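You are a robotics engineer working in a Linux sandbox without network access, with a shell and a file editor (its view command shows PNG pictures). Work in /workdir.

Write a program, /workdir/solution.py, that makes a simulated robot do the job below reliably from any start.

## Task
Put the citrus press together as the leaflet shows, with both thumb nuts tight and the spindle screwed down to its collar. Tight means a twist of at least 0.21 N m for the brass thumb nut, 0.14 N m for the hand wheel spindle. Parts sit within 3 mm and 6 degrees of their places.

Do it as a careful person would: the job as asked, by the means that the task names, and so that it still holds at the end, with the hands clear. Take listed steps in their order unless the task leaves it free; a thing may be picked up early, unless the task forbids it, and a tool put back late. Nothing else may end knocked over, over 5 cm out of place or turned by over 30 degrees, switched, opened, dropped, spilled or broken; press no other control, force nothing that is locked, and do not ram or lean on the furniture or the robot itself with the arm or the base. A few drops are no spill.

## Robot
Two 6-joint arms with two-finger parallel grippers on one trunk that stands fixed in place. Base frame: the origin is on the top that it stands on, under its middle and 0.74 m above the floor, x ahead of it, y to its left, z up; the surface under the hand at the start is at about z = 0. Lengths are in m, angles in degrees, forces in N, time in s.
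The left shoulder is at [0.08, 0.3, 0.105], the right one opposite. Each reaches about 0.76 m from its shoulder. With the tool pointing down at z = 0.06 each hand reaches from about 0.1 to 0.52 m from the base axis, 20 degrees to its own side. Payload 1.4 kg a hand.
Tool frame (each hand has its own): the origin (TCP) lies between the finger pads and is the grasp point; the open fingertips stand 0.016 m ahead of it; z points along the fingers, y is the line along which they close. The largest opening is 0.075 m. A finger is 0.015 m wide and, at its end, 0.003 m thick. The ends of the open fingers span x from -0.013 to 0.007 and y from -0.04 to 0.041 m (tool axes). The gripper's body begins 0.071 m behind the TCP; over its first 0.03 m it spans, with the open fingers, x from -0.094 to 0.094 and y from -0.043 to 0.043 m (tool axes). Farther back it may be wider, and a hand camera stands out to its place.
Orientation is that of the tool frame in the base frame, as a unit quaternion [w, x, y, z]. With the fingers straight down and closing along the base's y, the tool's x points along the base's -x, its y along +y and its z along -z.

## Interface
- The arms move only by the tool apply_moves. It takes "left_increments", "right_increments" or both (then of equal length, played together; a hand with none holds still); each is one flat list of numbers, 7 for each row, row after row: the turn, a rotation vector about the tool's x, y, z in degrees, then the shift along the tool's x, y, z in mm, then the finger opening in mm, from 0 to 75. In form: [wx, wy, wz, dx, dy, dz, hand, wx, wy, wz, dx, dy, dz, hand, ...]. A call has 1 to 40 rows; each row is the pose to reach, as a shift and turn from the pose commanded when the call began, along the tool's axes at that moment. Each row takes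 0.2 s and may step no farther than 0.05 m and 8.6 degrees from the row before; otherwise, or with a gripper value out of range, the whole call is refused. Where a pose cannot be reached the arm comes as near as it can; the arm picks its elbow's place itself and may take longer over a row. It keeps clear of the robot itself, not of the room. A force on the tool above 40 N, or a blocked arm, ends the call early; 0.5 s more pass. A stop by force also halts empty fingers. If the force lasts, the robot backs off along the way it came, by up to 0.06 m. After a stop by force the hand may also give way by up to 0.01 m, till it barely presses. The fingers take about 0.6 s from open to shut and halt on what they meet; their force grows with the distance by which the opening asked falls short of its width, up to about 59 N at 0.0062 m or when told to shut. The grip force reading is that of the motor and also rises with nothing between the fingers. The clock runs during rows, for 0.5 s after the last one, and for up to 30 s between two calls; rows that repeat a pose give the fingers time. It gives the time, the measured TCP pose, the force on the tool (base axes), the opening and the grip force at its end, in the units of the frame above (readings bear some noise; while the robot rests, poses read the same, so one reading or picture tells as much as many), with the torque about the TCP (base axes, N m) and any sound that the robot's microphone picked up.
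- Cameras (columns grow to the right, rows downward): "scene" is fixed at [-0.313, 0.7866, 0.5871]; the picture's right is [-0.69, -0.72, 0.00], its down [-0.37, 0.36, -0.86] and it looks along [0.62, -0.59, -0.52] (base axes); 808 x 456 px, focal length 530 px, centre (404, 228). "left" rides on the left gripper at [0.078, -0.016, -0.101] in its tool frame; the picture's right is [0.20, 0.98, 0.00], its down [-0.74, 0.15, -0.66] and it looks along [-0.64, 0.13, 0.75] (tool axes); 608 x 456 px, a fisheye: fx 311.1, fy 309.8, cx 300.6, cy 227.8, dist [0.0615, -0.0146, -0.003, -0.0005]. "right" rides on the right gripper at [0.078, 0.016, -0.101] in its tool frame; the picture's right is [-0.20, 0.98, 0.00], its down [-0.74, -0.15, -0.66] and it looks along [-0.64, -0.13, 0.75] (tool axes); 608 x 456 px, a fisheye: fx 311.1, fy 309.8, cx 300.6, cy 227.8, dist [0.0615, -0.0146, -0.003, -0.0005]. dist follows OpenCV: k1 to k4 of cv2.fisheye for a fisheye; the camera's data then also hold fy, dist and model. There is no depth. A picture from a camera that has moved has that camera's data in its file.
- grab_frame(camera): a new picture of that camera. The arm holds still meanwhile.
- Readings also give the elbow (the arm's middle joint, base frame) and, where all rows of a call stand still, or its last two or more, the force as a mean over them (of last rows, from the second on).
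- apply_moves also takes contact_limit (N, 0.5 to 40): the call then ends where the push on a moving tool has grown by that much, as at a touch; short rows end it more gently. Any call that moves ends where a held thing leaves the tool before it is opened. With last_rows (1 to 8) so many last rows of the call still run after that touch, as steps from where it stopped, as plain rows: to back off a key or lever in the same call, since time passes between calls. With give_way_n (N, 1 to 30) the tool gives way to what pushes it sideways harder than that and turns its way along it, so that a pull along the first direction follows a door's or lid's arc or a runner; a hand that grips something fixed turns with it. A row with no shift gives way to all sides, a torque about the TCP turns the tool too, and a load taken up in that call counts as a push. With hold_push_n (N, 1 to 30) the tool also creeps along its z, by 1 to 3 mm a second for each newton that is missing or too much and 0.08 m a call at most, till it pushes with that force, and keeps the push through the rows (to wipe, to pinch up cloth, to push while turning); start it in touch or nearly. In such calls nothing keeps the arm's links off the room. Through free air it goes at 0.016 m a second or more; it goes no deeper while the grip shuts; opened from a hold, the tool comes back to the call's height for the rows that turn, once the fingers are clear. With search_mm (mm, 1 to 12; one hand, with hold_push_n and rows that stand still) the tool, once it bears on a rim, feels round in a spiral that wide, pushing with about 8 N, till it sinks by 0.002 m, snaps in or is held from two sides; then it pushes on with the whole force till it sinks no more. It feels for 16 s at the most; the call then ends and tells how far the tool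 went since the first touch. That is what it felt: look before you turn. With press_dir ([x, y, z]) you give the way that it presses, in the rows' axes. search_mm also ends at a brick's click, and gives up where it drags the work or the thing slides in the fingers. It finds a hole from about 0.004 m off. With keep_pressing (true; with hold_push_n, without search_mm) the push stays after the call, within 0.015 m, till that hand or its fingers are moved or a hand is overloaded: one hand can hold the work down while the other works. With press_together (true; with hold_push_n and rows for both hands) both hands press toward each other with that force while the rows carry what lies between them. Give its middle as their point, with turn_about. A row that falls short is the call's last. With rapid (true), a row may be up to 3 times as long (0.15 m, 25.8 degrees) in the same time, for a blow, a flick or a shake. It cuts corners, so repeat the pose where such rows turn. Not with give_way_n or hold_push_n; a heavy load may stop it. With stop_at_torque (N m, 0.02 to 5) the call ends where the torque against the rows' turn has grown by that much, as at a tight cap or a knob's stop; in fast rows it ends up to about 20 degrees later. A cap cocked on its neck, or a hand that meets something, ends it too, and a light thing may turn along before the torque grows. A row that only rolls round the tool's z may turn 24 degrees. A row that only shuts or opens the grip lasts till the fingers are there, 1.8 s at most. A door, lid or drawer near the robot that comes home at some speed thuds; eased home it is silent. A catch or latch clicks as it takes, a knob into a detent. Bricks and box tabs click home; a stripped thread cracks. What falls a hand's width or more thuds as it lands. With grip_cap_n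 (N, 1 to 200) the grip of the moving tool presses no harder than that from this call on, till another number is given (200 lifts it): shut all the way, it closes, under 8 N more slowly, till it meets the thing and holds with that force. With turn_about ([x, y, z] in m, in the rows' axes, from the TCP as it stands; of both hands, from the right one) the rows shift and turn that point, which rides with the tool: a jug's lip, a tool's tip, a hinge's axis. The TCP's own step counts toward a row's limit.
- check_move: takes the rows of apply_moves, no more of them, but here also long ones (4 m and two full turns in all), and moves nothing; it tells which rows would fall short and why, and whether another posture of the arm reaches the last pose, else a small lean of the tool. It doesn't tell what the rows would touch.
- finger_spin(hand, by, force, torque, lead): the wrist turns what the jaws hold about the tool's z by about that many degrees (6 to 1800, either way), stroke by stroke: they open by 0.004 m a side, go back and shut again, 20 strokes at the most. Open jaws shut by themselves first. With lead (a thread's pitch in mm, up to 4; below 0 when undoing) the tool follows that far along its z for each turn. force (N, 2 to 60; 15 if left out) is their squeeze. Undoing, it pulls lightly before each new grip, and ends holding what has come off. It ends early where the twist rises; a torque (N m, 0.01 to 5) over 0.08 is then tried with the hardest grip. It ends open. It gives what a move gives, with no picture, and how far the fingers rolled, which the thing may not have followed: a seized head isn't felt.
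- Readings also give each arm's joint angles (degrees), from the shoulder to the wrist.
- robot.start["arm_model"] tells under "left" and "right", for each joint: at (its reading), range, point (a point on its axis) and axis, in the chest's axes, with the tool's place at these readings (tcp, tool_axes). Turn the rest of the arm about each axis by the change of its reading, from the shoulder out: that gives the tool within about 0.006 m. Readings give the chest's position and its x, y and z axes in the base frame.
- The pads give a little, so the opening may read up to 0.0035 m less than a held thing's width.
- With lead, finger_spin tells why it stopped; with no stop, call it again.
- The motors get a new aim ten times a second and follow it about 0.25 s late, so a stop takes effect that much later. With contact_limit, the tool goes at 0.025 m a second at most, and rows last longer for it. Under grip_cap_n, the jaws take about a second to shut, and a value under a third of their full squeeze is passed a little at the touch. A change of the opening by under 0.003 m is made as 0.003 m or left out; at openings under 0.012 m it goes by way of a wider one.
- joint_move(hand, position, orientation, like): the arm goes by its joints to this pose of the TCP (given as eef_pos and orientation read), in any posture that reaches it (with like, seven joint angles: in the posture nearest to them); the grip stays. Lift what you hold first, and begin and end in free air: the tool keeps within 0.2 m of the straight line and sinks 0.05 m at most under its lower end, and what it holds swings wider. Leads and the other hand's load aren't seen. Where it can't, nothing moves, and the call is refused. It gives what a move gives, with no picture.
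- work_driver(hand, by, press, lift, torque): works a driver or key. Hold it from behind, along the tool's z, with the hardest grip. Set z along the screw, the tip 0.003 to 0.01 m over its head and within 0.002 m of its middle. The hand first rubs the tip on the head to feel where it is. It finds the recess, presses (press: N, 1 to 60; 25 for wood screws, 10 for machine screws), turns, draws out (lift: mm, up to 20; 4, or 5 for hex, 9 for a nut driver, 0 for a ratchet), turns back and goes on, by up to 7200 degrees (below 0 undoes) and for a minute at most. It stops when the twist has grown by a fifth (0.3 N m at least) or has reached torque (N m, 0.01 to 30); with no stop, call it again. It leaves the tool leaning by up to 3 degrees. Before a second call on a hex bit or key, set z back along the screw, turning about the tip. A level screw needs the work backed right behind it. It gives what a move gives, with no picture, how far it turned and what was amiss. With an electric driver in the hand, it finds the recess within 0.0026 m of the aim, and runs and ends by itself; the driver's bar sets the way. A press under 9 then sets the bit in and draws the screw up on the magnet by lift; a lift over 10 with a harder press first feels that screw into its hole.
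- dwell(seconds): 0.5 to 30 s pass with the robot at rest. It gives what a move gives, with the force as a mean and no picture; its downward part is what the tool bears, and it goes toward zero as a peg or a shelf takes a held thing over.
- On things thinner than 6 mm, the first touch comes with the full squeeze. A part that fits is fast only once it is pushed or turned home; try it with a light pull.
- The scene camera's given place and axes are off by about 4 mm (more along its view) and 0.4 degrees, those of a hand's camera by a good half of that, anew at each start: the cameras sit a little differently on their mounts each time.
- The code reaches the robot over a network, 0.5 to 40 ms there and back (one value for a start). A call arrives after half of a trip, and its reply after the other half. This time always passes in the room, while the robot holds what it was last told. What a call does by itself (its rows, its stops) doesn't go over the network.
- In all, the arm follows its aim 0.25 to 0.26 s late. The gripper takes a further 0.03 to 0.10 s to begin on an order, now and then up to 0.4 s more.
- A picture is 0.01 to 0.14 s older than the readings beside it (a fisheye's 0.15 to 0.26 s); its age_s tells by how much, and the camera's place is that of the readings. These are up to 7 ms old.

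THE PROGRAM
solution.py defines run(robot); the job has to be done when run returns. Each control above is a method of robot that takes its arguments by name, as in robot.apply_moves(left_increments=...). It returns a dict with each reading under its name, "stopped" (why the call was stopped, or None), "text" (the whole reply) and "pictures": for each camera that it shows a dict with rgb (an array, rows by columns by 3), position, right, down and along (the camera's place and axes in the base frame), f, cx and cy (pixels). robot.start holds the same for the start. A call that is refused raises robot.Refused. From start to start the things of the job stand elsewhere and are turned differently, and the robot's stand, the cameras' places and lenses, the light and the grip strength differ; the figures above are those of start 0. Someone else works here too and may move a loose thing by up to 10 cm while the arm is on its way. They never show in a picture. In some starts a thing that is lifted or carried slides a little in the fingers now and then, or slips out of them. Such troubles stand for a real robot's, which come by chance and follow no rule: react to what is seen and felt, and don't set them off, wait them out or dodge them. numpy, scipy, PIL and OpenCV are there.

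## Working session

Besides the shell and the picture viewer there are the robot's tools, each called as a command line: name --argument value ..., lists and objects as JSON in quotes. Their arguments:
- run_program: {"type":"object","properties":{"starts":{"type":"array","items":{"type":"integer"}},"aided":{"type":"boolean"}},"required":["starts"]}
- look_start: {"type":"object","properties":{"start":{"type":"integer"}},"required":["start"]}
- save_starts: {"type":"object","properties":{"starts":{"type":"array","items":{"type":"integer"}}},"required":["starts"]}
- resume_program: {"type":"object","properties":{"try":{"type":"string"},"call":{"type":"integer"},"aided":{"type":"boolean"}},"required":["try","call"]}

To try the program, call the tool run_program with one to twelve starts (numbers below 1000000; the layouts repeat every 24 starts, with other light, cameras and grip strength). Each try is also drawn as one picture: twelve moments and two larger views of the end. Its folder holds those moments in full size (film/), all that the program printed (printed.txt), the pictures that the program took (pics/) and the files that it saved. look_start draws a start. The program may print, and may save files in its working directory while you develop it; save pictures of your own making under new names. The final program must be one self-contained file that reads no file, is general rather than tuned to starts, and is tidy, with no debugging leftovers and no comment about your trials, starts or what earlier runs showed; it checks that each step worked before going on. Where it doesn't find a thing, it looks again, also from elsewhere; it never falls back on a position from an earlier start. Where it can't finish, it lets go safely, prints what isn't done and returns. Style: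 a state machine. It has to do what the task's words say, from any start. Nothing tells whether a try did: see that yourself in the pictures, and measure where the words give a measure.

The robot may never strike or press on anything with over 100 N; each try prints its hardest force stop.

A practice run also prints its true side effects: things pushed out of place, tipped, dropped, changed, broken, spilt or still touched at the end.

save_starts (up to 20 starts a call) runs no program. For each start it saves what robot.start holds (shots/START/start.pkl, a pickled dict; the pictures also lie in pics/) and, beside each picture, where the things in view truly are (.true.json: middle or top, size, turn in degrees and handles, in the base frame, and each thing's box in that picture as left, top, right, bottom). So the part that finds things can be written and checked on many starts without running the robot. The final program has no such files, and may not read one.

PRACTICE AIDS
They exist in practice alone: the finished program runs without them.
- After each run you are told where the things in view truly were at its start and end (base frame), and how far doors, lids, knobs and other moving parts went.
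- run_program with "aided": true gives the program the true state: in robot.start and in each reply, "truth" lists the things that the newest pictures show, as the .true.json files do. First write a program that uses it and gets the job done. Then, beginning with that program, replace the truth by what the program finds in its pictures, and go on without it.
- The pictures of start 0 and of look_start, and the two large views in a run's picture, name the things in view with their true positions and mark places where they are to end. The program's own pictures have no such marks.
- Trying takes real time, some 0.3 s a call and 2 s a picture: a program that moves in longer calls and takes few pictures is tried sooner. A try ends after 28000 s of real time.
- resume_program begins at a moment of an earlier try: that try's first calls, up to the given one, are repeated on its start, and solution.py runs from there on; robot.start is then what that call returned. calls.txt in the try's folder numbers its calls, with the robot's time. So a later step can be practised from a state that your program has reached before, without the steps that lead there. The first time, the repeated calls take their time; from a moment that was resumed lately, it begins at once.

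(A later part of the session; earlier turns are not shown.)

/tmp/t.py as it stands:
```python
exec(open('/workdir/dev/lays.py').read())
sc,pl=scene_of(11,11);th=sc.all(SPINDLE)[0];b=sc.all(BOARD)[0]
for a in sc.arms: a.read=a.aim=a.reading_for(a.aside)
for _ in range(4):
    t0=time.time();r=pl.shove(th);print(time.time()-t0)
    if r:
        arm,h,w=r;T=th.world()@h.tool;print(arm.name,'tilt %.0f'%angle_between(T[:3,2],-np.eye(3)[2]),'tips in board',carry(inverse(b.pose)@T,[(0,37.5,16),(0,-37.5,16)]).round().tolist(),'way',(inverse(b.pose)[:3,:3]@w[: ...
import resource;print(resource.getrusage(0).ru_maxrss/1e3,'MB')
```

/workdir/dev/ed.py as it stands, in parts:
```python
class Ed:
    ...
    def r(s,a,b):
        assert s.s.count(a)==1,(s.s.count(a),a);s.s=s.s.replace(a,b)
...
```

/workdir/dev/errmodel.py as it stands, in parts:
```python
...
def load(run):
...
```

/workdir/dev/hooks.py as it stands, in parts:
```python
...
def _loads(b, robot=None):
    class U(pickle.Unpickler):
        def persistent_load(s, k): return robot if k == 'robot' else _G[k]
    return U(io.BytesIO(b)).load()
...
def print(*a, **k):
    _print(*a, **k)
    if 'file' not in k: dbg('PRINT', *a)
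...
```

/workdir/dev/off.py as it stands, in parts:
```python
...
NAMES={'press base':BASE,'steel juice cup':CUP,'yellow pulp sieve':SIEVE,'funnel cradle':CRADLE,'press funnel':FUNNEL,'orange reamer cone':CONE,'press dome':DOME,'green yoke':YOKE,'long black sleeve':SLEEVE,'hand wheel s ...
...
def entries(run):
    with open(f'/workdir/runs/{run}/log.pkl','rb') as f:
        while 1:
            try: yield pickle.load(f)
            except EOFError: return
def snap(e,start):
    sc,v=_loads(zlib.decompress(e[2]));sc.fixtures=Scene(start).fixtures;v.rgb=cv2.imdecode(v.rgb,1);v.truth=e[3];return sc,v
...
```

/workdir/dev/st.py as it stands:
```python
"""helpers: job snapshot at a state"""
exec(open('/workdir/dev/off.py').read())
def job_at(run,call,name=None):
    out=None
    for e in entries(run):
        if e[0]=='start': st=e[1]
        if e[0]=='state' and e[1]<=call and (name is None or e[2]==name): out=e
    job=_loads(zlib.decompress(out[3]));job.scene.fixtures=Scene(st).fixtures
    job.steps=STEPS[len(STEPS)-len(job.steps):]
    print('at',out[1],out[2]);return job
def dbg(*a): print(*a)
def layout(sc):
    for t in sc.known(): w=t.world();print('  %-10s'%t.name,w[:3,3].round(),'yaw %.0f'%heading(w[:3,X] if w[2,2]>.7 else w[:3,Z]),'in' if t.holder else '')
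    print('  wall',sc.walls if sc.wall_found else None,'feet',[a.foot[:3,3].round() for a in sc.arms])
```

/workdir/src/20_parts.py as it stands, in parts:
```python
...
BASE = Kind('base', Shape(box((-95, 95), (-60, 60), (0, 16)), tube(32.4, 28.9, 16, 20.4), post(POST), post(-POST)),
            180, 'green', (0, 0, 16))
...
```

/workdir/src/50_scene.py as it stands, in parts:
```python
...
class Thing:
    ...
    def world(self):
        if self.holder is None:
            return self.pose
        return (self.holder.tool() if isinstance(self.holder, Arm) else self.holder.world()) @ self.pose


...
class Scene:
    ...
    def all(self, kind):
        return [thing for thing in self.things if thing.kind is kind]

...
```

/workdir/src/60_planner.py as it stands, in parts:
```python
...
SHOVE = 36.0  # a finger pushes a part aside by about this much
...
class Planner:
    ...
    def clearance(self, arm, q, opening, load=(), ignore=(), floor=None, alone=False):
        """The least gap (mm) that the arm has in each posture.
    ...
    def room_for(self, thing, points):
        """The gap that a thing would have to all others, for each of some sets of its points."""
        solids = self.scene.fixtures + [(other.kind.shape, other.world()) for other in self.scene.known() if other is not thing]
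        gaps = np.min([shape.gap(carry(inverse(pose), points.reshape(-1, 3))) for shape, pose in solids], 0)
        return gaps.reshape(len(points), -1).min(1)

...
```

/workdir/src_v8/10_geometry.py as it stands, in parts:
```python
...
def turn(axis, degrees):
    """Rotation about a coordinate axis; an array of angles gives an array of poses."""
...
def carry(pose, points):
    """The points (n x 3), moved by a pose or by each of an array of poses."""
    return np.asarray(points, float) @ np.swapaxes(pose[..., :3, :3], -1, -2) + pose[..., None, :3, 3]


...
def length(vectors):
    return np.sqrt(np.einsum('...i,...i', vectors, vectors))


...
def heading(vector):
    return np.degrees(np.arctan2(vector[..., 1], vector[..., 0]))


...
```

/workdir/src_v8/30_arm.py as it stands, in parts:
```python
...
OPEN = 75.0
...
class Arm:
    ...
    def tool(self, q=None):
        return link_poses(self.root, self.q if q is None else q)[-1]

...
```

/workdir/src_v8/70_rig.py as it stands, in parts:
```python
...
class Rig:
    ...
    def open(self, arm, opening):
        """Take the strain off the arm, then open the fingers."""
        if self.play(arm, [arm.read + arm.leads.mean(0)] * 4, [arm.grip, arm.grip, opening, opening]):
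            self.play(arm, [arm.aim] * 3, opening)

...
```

```bash
cd /workdir; python3 - <<'E'
import sys; sys.path.insert(0,'dev')
from ed import Ed
with Ed('src/60_planner.py') as e:
    e.r("- touches[able, Z] / 3\n","- touches[able, Z] / 6\n")
    e.r("""from the finger's line, the less it moves
                aside = np.abs(np.cross(points - touches[able, None], ways[able, None] / SHOVE)[..., Z])
                worth = self.room_for(thing, points + ways[able, None] * np.clip(0.8 - aside / 90, 0, 1)[..., None])
""","""from the finger, the less it moves
                moved = np.clip(0.9 - length(points[:, :2] - touches[able, None, :2]) / 70, 0, 1)
                worth = self.room_for(thing, points + ways[able, None] * moved[..., None])
""")
with Ed('src/70_rig.py') as e:
    e.r("self.planner.clearance(arm, parked, OPEN, floor=self.planner.floor)[0] > 5","self.planner.clearance(arm, parked, OPEN)[0] > 5")
E
python3 /tmp/t.py; cat dev/cent.py; python3 dev/cent.py runs/018_* | cut -c1-230
```

```text
1.250744342803955
right tilt 45 tips in board [[29.0, 31.0, 39.0], [70.0, 86.0, 9.0]] way [22. 29.  0.] [2.07] True
1.1439731121063232
right tilt 37 tips in board [[26.0, 35.0, 41.0], [74.0, 86.0, 13.0]] way [25. 26.  0.] [6.11] True
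1.2054708003997803
right tilt 41 tips in board [[22.0, 44.0, 43.0], [74.0, 96.0, 25.0]] way [25. 26.  0.] [6.19] True
1.1748120784759521
right tilt 45 tips in board [[28.0, 32.0, 39.0], [45.0, 103.0, 24.0]] way [ 9. 35.  0.] [1.08] True
326.932 MB
"""cent.py runs...: true offset of centred parts against the base, along/across the hand's heading"""
exec(open('/workdir/dev/off.py').read())
out={}
for run in sys.argv[1:]:
    base=None;pend=None
    for e in entries(run):
        if e[0]=='start': st=e[1]
        if e[0]=='state' and e[2]=='release':
            job=_loads(zlib.decompress(e[3]));er=job.errand
            if er.spot is None and er.thing.kind in (CUP,FUNNEL,DOME,SIEVE,CONE):
                T=er.arm.tool();h=turn(Z,heading(T[:3,X]*1.0 if abs(T[2,2])>.99 else T[:3,Z]))[:2,:2]
                est=(carry(er.thing.world(),[er.thing.kind.shape.middle])[0]-job.scene.base.world()[:3,3])[:2]
                pend=(er.thing.kind,h,est,angle_between(T[:3,Z],-np.eye(3)[2]),angle_between(er.thing.world()[:3,Z],np.eye(3)[2]))
        if e[0]=='view':
            for t in e[3] or []:
                if t['name']=='press base': base=np.array(t['centre'][:2])*1000
            if pend:
                for t in e[3] or []:
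                    if NAMES.get(t['name']) is pend[0] and base is not None and length(np.array(t['centre'][:2])*1000-base)<8:
                        tr=np.array(t['centre'][:2])*1000-base
                        out.setdefault(pend[0].name,[]).append(np.r_[tr@pend[1],pend[2]@pend[1],pend[3:]]);pend=None;break
for k,v in out.items():
    v=np.array(v);print(k,len(v),'true mean',v[:,:2].mean(0),'sd',v[:,:2].std(0),'est mean',v[:,2:4].mean(0),'sd',v[:,2:4].std(0),'diff sd',(v[:,:2]-v[:,2:4]).std(0),'max',length(v[:,:2]).max().round(1))
    if k=='dome': print(v)Traceback (most recent call last):
  File "/workdir/dev/cent.py", line 6, in <module>
    for e in entries(run):
             ~~~~~~~^^^^^
  File "<string>", line 43, in entries
FileNotFoundError: [Errno 2] No such file or directory: '/workdir/runs/runs/018_start24/log.pkl'
```

```bash
cd /workdir; python3 dev/cent.py $(ls runs | grep 018_) | cut -c1-230; grep -h -A22 "reach dome" runs/018_start31/dbg.txt | cut -c1-150 | tail -5;  grep -v "    see" runs/018_start31/dbg.txt | grep -A24 "reach dome" | cut -c1-150
```

```text
cup 11 true mean [0.26 0.15] sd [1.05 0.67] est mean [-0.06 -0.  ] sd [0.36 0.61] diff sd [0.98 0.76] max 2.2
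sieve 11 true mean [0.22 0.31] sd [0.54 0.62] est mean [-0.04  0.19] sd [0.5  0.56] diff sd [0.62 0.61] max 1.4
funnel 10 true mean [0.42 0.08] sd [0.53 0.66] est mean [ 0.06 -0.22] sd [0.3  0.47] diff sd [0.43 0.95] max 1.4
cone 10 true mean [0.   0.06] sd [0.81 0.66] est mean [-0.45 -0.05] sd [0.75 0.57] diff sd [1.16 0.86] max 1.4
dome 10 true mean [-1.75 -0.33] sd [0.78 0.79] est mean [-0.17 -0.25] sd [0.42 0.61] diff sd [0.67 1.03] max 3.2
[[-1.89 -1.19 -0.31 -0.   37.98  0.1 ]
 [-0.97 -0.23  0.22 -0.17 40.49  0.71]
 [-2.79 -0.48 -0.36 -1.74 28.64  0.13]
 [-2.04 -0.91 -0.98  0.2  28.2   0.12]
 [-1.94 -0.48  0.31 -0.19 28.57  0.19]
 [-2.97  1.08 -0.07 -0.54 38.61  0.27]
 [-1.84 -0.78 -0.64 -0.56 28.43  0.22]
 [-0.79 -0.62  0.08 -0.4  27.99  0.35]
 [-1.85  1.25 -0.41  0.18 28.1   0.1 ]
 [-0.42 -0.91  0.44  0.68 41.93  0.25]]
[222 433s]     see 222 r dome:0.55
[222 433s]     see 222 r dome:0.55
[222 433s]     see 222 r dome:0.56
[222 433s]     see 222 r dome:0.56
[222 433s]     see 222 r base:0.54 leaf:0.48 yoke:0.71 cone:0.46 spin:0.51 crad:0.49 funn:0.64
[204 397s] reach dome right tilt 40 w 19.6  cpu 43
[212 417s] grasp cpu 44
[213 418s]   gripped dome 18.6 of 19.6
[214 422s] deliver cpu 44
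[215 422s]   in hand True [-0.   0.8 -0.1 -0.5 -0.1  0.5]
[217 429s] line_up cpu 44
[218 429s]   in hand True [ 0.1  1.  -0.1 -0.5  0.   0.2]
[218 429s]   miss 6.29 sd [0.37 0.24 0.24]
[222 433s]   in hand True [ 0.3 -1.  -0.2  0.4  0.1  0. ]
[222 433s]   miss 0.94 sd [0.36 0.24 0.21]
[222 433s] lower cpu 45
[223 436s]   sink 33.0 radius 0 -> 32.74 [-2.21 -3.03]
[224 440s]   sink 4 radius 0 -> 1.65 [-0.15  0.09]
[225 440s]   in hand True [ 0.3 -1.4 -0.2  1.   0.1 -0.5]
[226 441s]   hover [ 0.23 -0.38  1.15]
[226 441s] release cpu 46
[228 444s] check cpu 46
[229 444s]   sits rise -0.7 aside 1.6 tilt 1.5 [([308, 97, 159], -103.0, 0)]
[229 444s]   sits rise -0.7 aside 1.6 tilt 1.5 [([308, 97, 159], -103.0, 0)]
[229 444s] choose cpu 46
[229 444s] reach sleeve left tilt 40 w 18.2  cpu 46
[238 469s] grasp cpu 47
[239 470s]   gripped sleeve 17.8 of 18.2
[240 474s] deliver cpu 47
[241 474s]   in hand True [-0.2 -0.3  0.2  0.  -0.1  0.2]
```

```bash
cd /workdir; cat > dev/cent2.py <<'E'
"""cent2.py part runs...: true minus predicted place of a part (against the base) at each picture, in the hand's heading"""
exec(open('/workdir/dev/off.py').read())
kind=globals()[sys.argv[1].upper()];R={}
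for run in sys.argv[2:]:
    state=None;out=[];base=None
    for e in entries(run):
        if e[0]=='start': st=e[1]
        if e[0]=='state':
            state=e[2];job=_loads(zlib.decompress(e[3]));on=job.errand and job.errand.thing.kind is kind and not job.errand.spot
        if e[0]=='view':
            for t in e[3] or []:
                if t['name']=='press base': base=np.array(t['centre'])*1000
            if on and state in('deliver','line_up','lower','check'):
                sc,v=snap(e,st);th=sc.all(kind)[0];T=sc.arms[job.errand.arm.side<0].tool();h=turn(Z,heading(T[:3,Z]))[:3,:3]
                for t in e[3]:
                    if NAMES.get(t['name']) is kind:
                        est=carry(th.world(),[kind.shape.middle])[0]-carry(sc.base.world(),[BASE.shape.middle])[0]
                        d=(np.array(t['centre'])*1000-base-est)@h;R.setdefault(state,[]).append(d)
                        out.append('%s(%.1f %.1f %.1f|%d)'%(state[:3],*d,t['tilt']))
    print(run,*out)
for k,v in R.items(): print(k,np.median(v,0),np.std(v,0))
E
python3 dev/cent2.py dome $(ls runs | grep 018_) | cut -c1-230; grep -h -o '"name": "press dome"[^}]*' shots/0/pics/*.true.json | head -1; python3 - <<'E'
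import pickle
L=pickle.load(open('/workdir/dev/layouts.pkl','rb'))
for t in L[0][0]: print(t['name'],t['size'])
E
```

```text
018_start24 del(1.3 1.2 -0.6|0) lin(-0.2 0.9 0.7|1) low(-1.2 1.6 0.8|2) che(-1.6 -1.2 -0.5|0)
018_start25 del(-1.0 1.6 0.2|1) lin(-2.0 -0.3 0.0|0) low(-1.5 0.2 -0.1|1) che(-0.9 -0.2 -0.5|0)
018_start26
018_start27 del(-3.0 1.6 -0.9|1) lin(-0.8 0.6 -0.1|1) low(-1.4 0.3 0.5|1) che(-2.4 1.2 -0.5|0)
018_start28 del(-2.9 0.3 0.8|0) lin(-1.0 -0.9 -0.3|1) lin(-1.1 1.4 -0.1|2) low(-0.2 0.9 0.3|2) che(-1.1 -1.1 -0.5|0)
018_start29
018_start30 del(-1.0 0.6 0.9|1) lin(-0.1 -0.2 -0.4|1) low(-0.6 -0.9 -0.1|2) che(-2.4 -0.3 -0.5|0)
018_start31 del(0.2 2.9 -0.6|1) lin(-0.7 1.5 -0.5|0) lin(-1.1 1.5 -0.8|1) low(-1.7 1.0 -0.1|1) che(-2.9 1.5 -0.5|0)
018_start32 del(1.7 -0.3 0.3|1) lin(-1.6 -1.4 0.3|2) lin(-0.6 -0.6 -0.2|3) low(-1.0 0.2 0.0|2) che(-1.4 -0.2 -0.5|0)
018_start33 del(1.5 1.4 0.4|1) lin(-0.5 -0.2 -0.6|3) low(-0.4 -1.5 -0.3|3) che(-0.7 -0.3 -0.5|0)
018_start34 del(-3.1 -3.1 -0.2|0) lin(-1.8 0.3 0.2|2) lin(-1.1 -0.2 0.1|2) low(-1.2 1.1 -0.6|2) che(-1.4 1.1 -0.5|0)
018_start41 del(-2.1 0.8 -1.0|1) lin(-1.2 -0.9 0.3|1) lin(-1.4 0.3 -0.4|1) low(-0.9 0.1 0.2|1) che(-1.0 -1.5 -0.5|0)
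deliver [-0.99  0.99  0.02] [1.83 1.51 0.65]
line_up [-1.05 -0.21 -0.06] [0.54 0.9  0.38]
lower [-1.1   0.26 -0.01] [0.46 0.89 0.39]
check [-1.38 -0.24 -0.5 ] [0.7 1.  0. ]
"name": "press dome", "centre": [0.346, -0.336, 0.029], "size": [0.061, 0.061, 0.058], "yaw": 41.0, "tilt": 0, "foot_top_z": [0.0, 0.058]
press base [0.19, 0.12, 0.241]
steel juice cup [0.058, 0.058, 0.05]
yellow pulp sieve [0.059, 0.059, 0.026]
funnel cradle [0.17, 0.08, 0.012]
press funnel [0.072, 0.072, 0.044]
orange reamer cone [0.063, 0.063, 0.041]
press dome [0.061, 0.061, 0.058]
green yoke [0.17, 0.034, 0.014]
long black sleeve [0.019, 0.019, 0.09]
long black sleeve [0.019, 0.019, 0.09]
hand wheel spindle [0.05, 0.05, 0.078]
brass thumb nut [0.028, 0.028, 0.016]
brass thumb nut [0.028, 0.028, 0.016]
beech peg board [0.17, 0.056, 0.05]
leaflet [0.42, 0.193, 0.265]
```

```bash
cd /workdir; cat dev/see.py; cat dev/dims2.py | head -50; python3 dev/see.py 018_start31 225:dome:4 222:dome:4 229:dome:4 218:dome:4
```

```text
"""see.py RUN call[:zoom] ... -> /tmp/a.png : pictures with the scene (after measuring) drawn in"""
exec(open('/workdir/dev/off.py').read())
run=sys.argv[1];want={int(a.split(':')[0]):a.split(':')[1:] for a in sys.argv[2:]};ims=[]
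for e in entries(run):
    if e[0]=='start': st=e[1]
    if e[0]=='view' and e[1] in want:
        sc,v=snap(e,st);o=sc.measure(v);z=want[e[1]]
        print(e[1],v.arm.name,{t.name:(round(float(s.agreement),2),s.count) for t,s in o.items()})
        if z:
            th=[t for t in sc.known() if t.name.startswith(z[0])];held=[t for t in th if isinstance(t.holder,Arm)]
            u=[v.lens.pixels(carry(inverse(v.camera())@t.world(),[t.kind.shape.middle]))[0] for t in held or th]
            u=min(u,key=lambda u:length(u-v.lens.centre));k=int(z[1]) if len(z)>1 else 4
            im=overlay(sc,v,k,flip=False);x,y=(u*k).astype(int);x=np.clip(x,300,im.shape[1]-300);y=np.clip(y,225,im.shape[0]-225)
            im=cv2.rotate(im[y-225:y+225,x-300:x+300],cv2.ROTATE_180)
        else: im=overlay(sc,v,1)
        ims.append(cv2.putText(im.copy(),str(e[1]),(5,20),0,.6,(0,255,255),2))
grid(ims,2 if len(ims)>1 else 1)
"""fit lathe dims by edge residuals over many recorded views"""
exec(open('/workdir/dev/st.py').read())
name=sys.argv[1];K={k.name:k for k in NAMES.values()}[name]
import os
cache=f'/tmp/dv_{name}.pkl'
if not os.path.exists(cache):
    out=[]
    for run in sorted(glob.glob('/workdir/runs/015_start*')):
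        run=run.split('/')[-1];c=[]
        for e in entries(run):
            if e[0]=='start': st=e[1]
            if e[0]=='view':
                sc,v=_loads(zlib.decompress(e[2]))
                for i,th in enumerate(sc.things):
                    if th.kind is K and th.pose is not None:
                        p=carry(inverse(v.camera())@th.world(),[K.shape.middle])[0]
                        if length(p)<210 and p[2]>0 and length(v.lens.pixels(p[None])[0]-v.lens.centre)<190 and not (c and length(c[-1][3]-p)<6): c.append((e,st,i,p))
        out+=[c[i][:3] for i in np.unique(np.linspace(0,len(c)-1,7).astype(int))] if c else []
    pickle.dump(out,open(cache,'wb'))
D=[]
for e,st,i in pickle.load(open(cache,'rb')):
    sc,v=snap(e,st);D.append((sc,v,sc.things[i]))
exec(open(sys.argv[2]).read())   # defines make(p), p0
View.slopes=lru_cache(200)(View.slopes.__wrapped__)
p=np.array(p0,float)
def fit_all(first):
    A=[]
    for sc,v,th in D:
        if first:
            th.agreement=1;sc.refit(v,th,[3,3,3,5,5,4])
        sc.loosen(th,[1,1,1,1.5,1.5,1.5]);s=sc.measure(v,[th]).get(th);A.append(s.agreement if s else 0)
    return np.array(A)
for it in range(4):
    K.shape=make(p);A=fit_all(it==0);print(it,p.round(1),'agreement mean %.3f'%A.mean(),np.percentile(A,[10,50,90]).round(2),len(A),flush=True)
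    # residual of each edge point -> normal equations in p, with each view's pose marginalised
    H=np.eye(len(p))*3.;g=(np.array(p0)-p)*3.
    shapes=[make(p+.5*d) for d in np.eye(len(p))]
    def sd(sh,P):   # exact signed distance to the profile
        best=np.full(len(P),1e9);rz=np.c_[np.hypot(P[:,0],P[:,1]),P[:,2]];pr=sh.solids[0].profile;near=np.zeros((len(P),2))
        return rz,pr
    for (sc,v,th),a in zip(D,A):
        if a<np.percentile(A,30): continue
        P,dirs=sc.visible_edges(v,th,th.world());o=Outline(v,inverse(v.camera())@th.world(),P,dirs);o.find_edges(4)
        like=o.clarity*np.exp(-.5*(o.offsets/1.6)**2);tot=like.sum(1);w=tot/(tot+.15)*np.minimum(o.clarity.max(1),1);off=(like*o.offsets).sum(1)/(tot+1e-9)
        rz,pr=sd(K.shape,P);a0,b0=pr[:-1],pr[1:];t=np.clip(((rz[:,None]-a0)*(b0-a0)).sum(-1)/((b0-a0)**2).sum(-1),0,1);k=length(rz[:,None]-a0-t[...,None]*(b0-a0)).argmin(1);t=t[np.arange(len(P)),k][:,None]
        J=[]
        for sh in shapes:
            dp=(sh.solids[0].profile-pr)/.5;d=dp[k]*(1-t)+dp[k+1]*t;d3=np.c_[unit(P[:,:2])*d[:,:1],d[:,1]];J.append((o.normal_slopes[:,3:]*d3).sum(1))
        J=np.array(J).T;S=o.normal_slopes;SS=np.linalg.inv(S.T*w@S+np.eye(6)*.3);JS=J.T*w@S
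        H+=(J.T*w@J-JS@SS@JS.T)*.1;g+=(J.T@(w*off)-JS@SS@S.T@(w*off))*.1
218 right {'base': (0.54, 178), 'leaflet': (0.45, 156), 'yoke': (0.69, 119), 'cone': (0.36, 68), 'spindle': (0.37, 23), 'cradle': (0.45, 151), 'funnel': (0.62, 129), 'dome': (0.61, 147)}
222 right {'base': (0.54, 175), 'leaflet': (0.43, 155), 'yoke': (0.71, 118), 'cone': (0.46, 65), 'spindle': (0.51, 23), 'cradle': (0.49, 123), 'funnel': (0.64, 109), 'dome': (0.59, 147)}
225 right {'base': (0.61, 202), 'leaflet': (0.55, 134), 'yoke': (0.68, 116), 'sieve': (0.67, 23), 'spindle': (0.37, 20), 'cradle': (0.61, 299), 'funnel': (0.58, 168), 'dome': (0.53, 104)}
229 right {'base': (0.52, 183), 'leaflet': (0.46, 206), 'yoke': (0.66, 116), 'spindle': (0.52, 23), 'cradle': (0.49, 145), 'funnel': (0.31, 106), 'dome': (0.68, 123)}
```

```bash
cd /workdir && ls && wc -l src/*.py && cat build.sh && cat dev/hooks.py
```

```text
__pycache__
build.sh
dev
pics
runs
shots
solution.py
src
src_v5
src_v6
src_v7
src_v8
start0
    30 src/00_head.py
   230 src/10_geometry.py
   146 src/20_parts.py
   221 src/30_arm.py
   232 src/40_vision.py
   351 src/50_scene.py
   352 src/60_planner.py
   170 src/70_rig.py
    68 src/80_lookout.py
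   634 src/90_job.py
  2434 total
#!/bin/bash
# ./build.sh            -> final solution.py
# ./build.sh dev [test] -> solution.py with logging hooks (and a test file)
cd /workdir
if [ "$1" = dev ]; then cat src/*.py dev/hooks.py $2 > solution.py; else cat src/*.py | grep -v '^ *dbg(' > solution.py; fi
python3 -m py_compile solution.py && wc -l solution.py


# ===== DEV HOOKS =====
import pickle, io, time, os, sys, zlib, traceback
np.set_printoptions(precision=2, linewidth=200, suppress=True)
_G = globals()
def _named():
    out = {}
    for k, v in _G.items():
        if isinstance(v, (Kind, Shape)) or (isinstance(v, type) and v.__module__ == Kind.__module__): out[id(v)] = k
    return out
class _P(pickle.Pickler):
    def __init__(s, f): super().__init__(f); s.named = _named()
    def persistent_id(s, o):
        if isinstance(o, _Robot): return 'robot'
        if isinstance(o, type): return None
        return s.named.get(id(o))
    def reducer_override(s, o):
        if isinstance(o, type) and id(o) in s.named: return eval, (s.named[id(o)], _Glob())
        return NotImplemented
class _Glob: pass
def _dumps(o):
    f = io.BytesIO(); named = _named()
    class P(pickle.Pickler):
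        def persistent_id(s, x):
            if isinstance(x, _Robot): return 'robot'
            return named.get(id(x))
        def reducer_override(s, x):
            if not isinstance(x, type) and id(type(x)) in named and hasattr(x, '__dict__') and not isinstance(x, BaseException):
                d = dict(x.__dict__)
                if isinstance(x, View): d['rgb'] = cv2.imencode('.png', x.rgb)[1] if _KEEP_RGB[0] else None
                if isinstance(x, Scene): d.pop('fixtures')
                return object.__new__, (type(x),), d
            return NotImplemented
    P(f, 4).dump(o)
    return f.getvalue()
_KEEP_RGB = [True]
def _loads(b, robot=None):
    class U(pickle.Unpickler):
        def persistent_load(s, k): return robot if k == 'robot' else _G[k]
    return U(io.BytesIO(b)).load()
class _Robot:
    def __init__(s, r, calls=0): s.r = r; s.start = r.start; s.Refused = r.Refused; s.calls = calls; s.last = r.start; s.truth = r.start.get('truth'); s.t = r.start.get('time_s', 0)
    def __getattr__(s, n):
        def f(**k):
            if s.t > CAP[0]: raise _Stop('time')
            s.calls += 1
            rep = getattr(s.r, n)(**k)
            if n != 'grab_frame': s.last = rep
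            if rep.get('truth'): s.truth = rep['truth']
            s.t = rep.get('time_s', s.t)
            _log(('call', s.calls, n, k, {a: b for a, b in rep.items() if a not in ('pictures', 'text', 'truth')}, rep['text'] if rep.get('stopped') or 'sound' in str(list(rep)) else None))
            return rep
        return f
def _log(e):
    with open('log.pkl', 'ab') as f: pickle.dump(e, f)
def dbg(*a):
    with open('dbg.txt', 'a') as f: print(f'[{_R[0].calls} {_R[0].t:.0f}s]' if _R[0] else '', *a, file=f)
_R = [None]
_look = Rig.look
def _look_logged(self, arm):
    v = _look(self, arm); v.call = self.robot.calls
    _KEEP_RGB[0] = True
    _log(('view', self.robot.calls, zlib.compress(_dumps((self.scene, v)), 1), self.robot.truth))
    return v
Rig.look = _look_logged
def _truth_errors(job):
    T = _R[0].truth or []
    names = {'press base': BASE, 'steel juice cup': CUP, 'yellow pulp sieve': SIEVE, 'funnel cradle': CRADLE, 'press funnel': FUNNEL, 'orange reamer cone': CONE, 'press dome': DOME, 'green yoke': YOKE, 'long black sleeve': SLEEVE, 'hand wheel spindle': SPINDLE, 'brass thumb nut': NUT, 'beech peg board': BOARD, 'leaflet': LEAFLET}
    e = job.errand
    if not e or e.thing.pose is None: return ''
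    c = [np.array(t['centre']) * 1000 - carry(e.thing.world(), [e.thing.kind.shape.middle])[0] for t in T if names.get(t['name']) is e.thing.kind]
    b = [np.array(t['centre']) * 1000 - carry(job.scene.base.world(), [BASE.shape.middle])[0] for t in T if t['name'] == 'press base']
    if b: job._off = b[0]
    return (min(c, key=length) - getattr(job, '_off', 0)).round(1) if c else ''
class _Stop(Exception): pass
def _wrap(name):
    method = getattr(Job, name)
    def state(self):
        _KEEP_RGB[0] = name in ('find_base', 'find_parts', 'search')
        views = self.lookout.views
        if not _KEEP_RGB[0]: self.lookout.views = []
        _log(('state', _R[0].calls, name, zlib.compress(_dumps(self), 1)))
        self.lookout.views = views
        e = self.errand
        dbg(name, *((e.thing.name, e.arm.name, 'tilt %.0f' % angle_between(e.hold.tool[:3, 2], -np.eye(3)[2]), 'w', e.hold.width, 'relay' * (e.spot is not None)) if e and name == 'reach' else ()), 'cpu %.0f' % time.process_time())
        if name in STOP_AT or name == 'choose' and len(self.steps) <= LEFT[0]: raise _Stop(name)
        return method(self)
    state.__name__ = name
    setattr(Job, name, state)
STOP_AT, LEFT, CAP = [], [-1], [2300]
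for _n in 'get_up find_base find_parts search choose reach grasp deliver set_down line_up lower release start_thread take_up screw tighten check recover retreat set_aside finish push_aside'.split():
    if hasattr(Job, _n): _wrap(_n)
_measure = Scene.measure
def _measure_logged(self, view, things=None):
    o = _measure(self, view, things)
    if sys._getframe(1).f_code.co_name not in ('try_out',):
        dbg('    see', getattr(view, 'call', ''), view.arm.name[0], ' '.join('%s:%.2f' % (t.name[:4], s.agreement) for t, s in o.items()))
    return o
Scene.measure = _measure_logged
_print = print
def print(*a, **k):
    _print(*a, **k)
    if 'file' not in k: dbg('PRINT', *a)
def tr(name, z=.1):
    return [(np.round(np.array(t['centre']) * 1000).astype(int).tolist(), t['yaw'], t['tilt']) for t in _R[0].truth or [] if name in t['name'] and t['centre'][2] > z]
RESUME = None
def run(robot):
    if RESUME:
        ent = []
        with open(f'/workdir/runs/{RESUME[0]}/log.pkl', 'rb') as f:
            while True:
                try: e = pickle.load(f)
                except EOFError: break
                if e[0] == 'start': start = e[1]
                if e[0] == 'state' and e[1] == RESUME[1]: ent.append(e)
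        e = ent[0] if len(RESUME) < 3 else ([x for x in ent if x[2] == RESUME[2]] or ent)[-1]
        robot = _R[0] = _Robot(robot, e[1]); _log(('start', start))
        job = _loads(zlib.decompress(e[3]), robot); job.scene.fixtures = Scene(start).fixtures
        for v in job.lookout.views: v.rgb = cv2.imdecode(v.rgb, 1)
        def same(h, kind): return next((x for x in kind.holds if np.allclose(x.tool, h.tool)), h)
        job.steps = STEPS[len(STEPS) - len(job.steps):] if job.steps else []
        state = getattr(job, RESUME[2] if len(RESUME) > 2 else e[2])
    else:
        robot = _R[0] = _Robot(robot); _log(('start', dict(robot.start)))
        job = Job(robot); state = job.get_up
    try: job.run(state)
    except _Stop as stop: _print('DEV STOP', stop)
    finally: job.lookout.views = []; _log(('state', robot.calls, 'end', zlib.compress(_dumps(job), 1))); _print('time', round(robot.t), 'cpu', round(time.process_time()), 'left', [s.kind.name for s in job.steps][:2])
```

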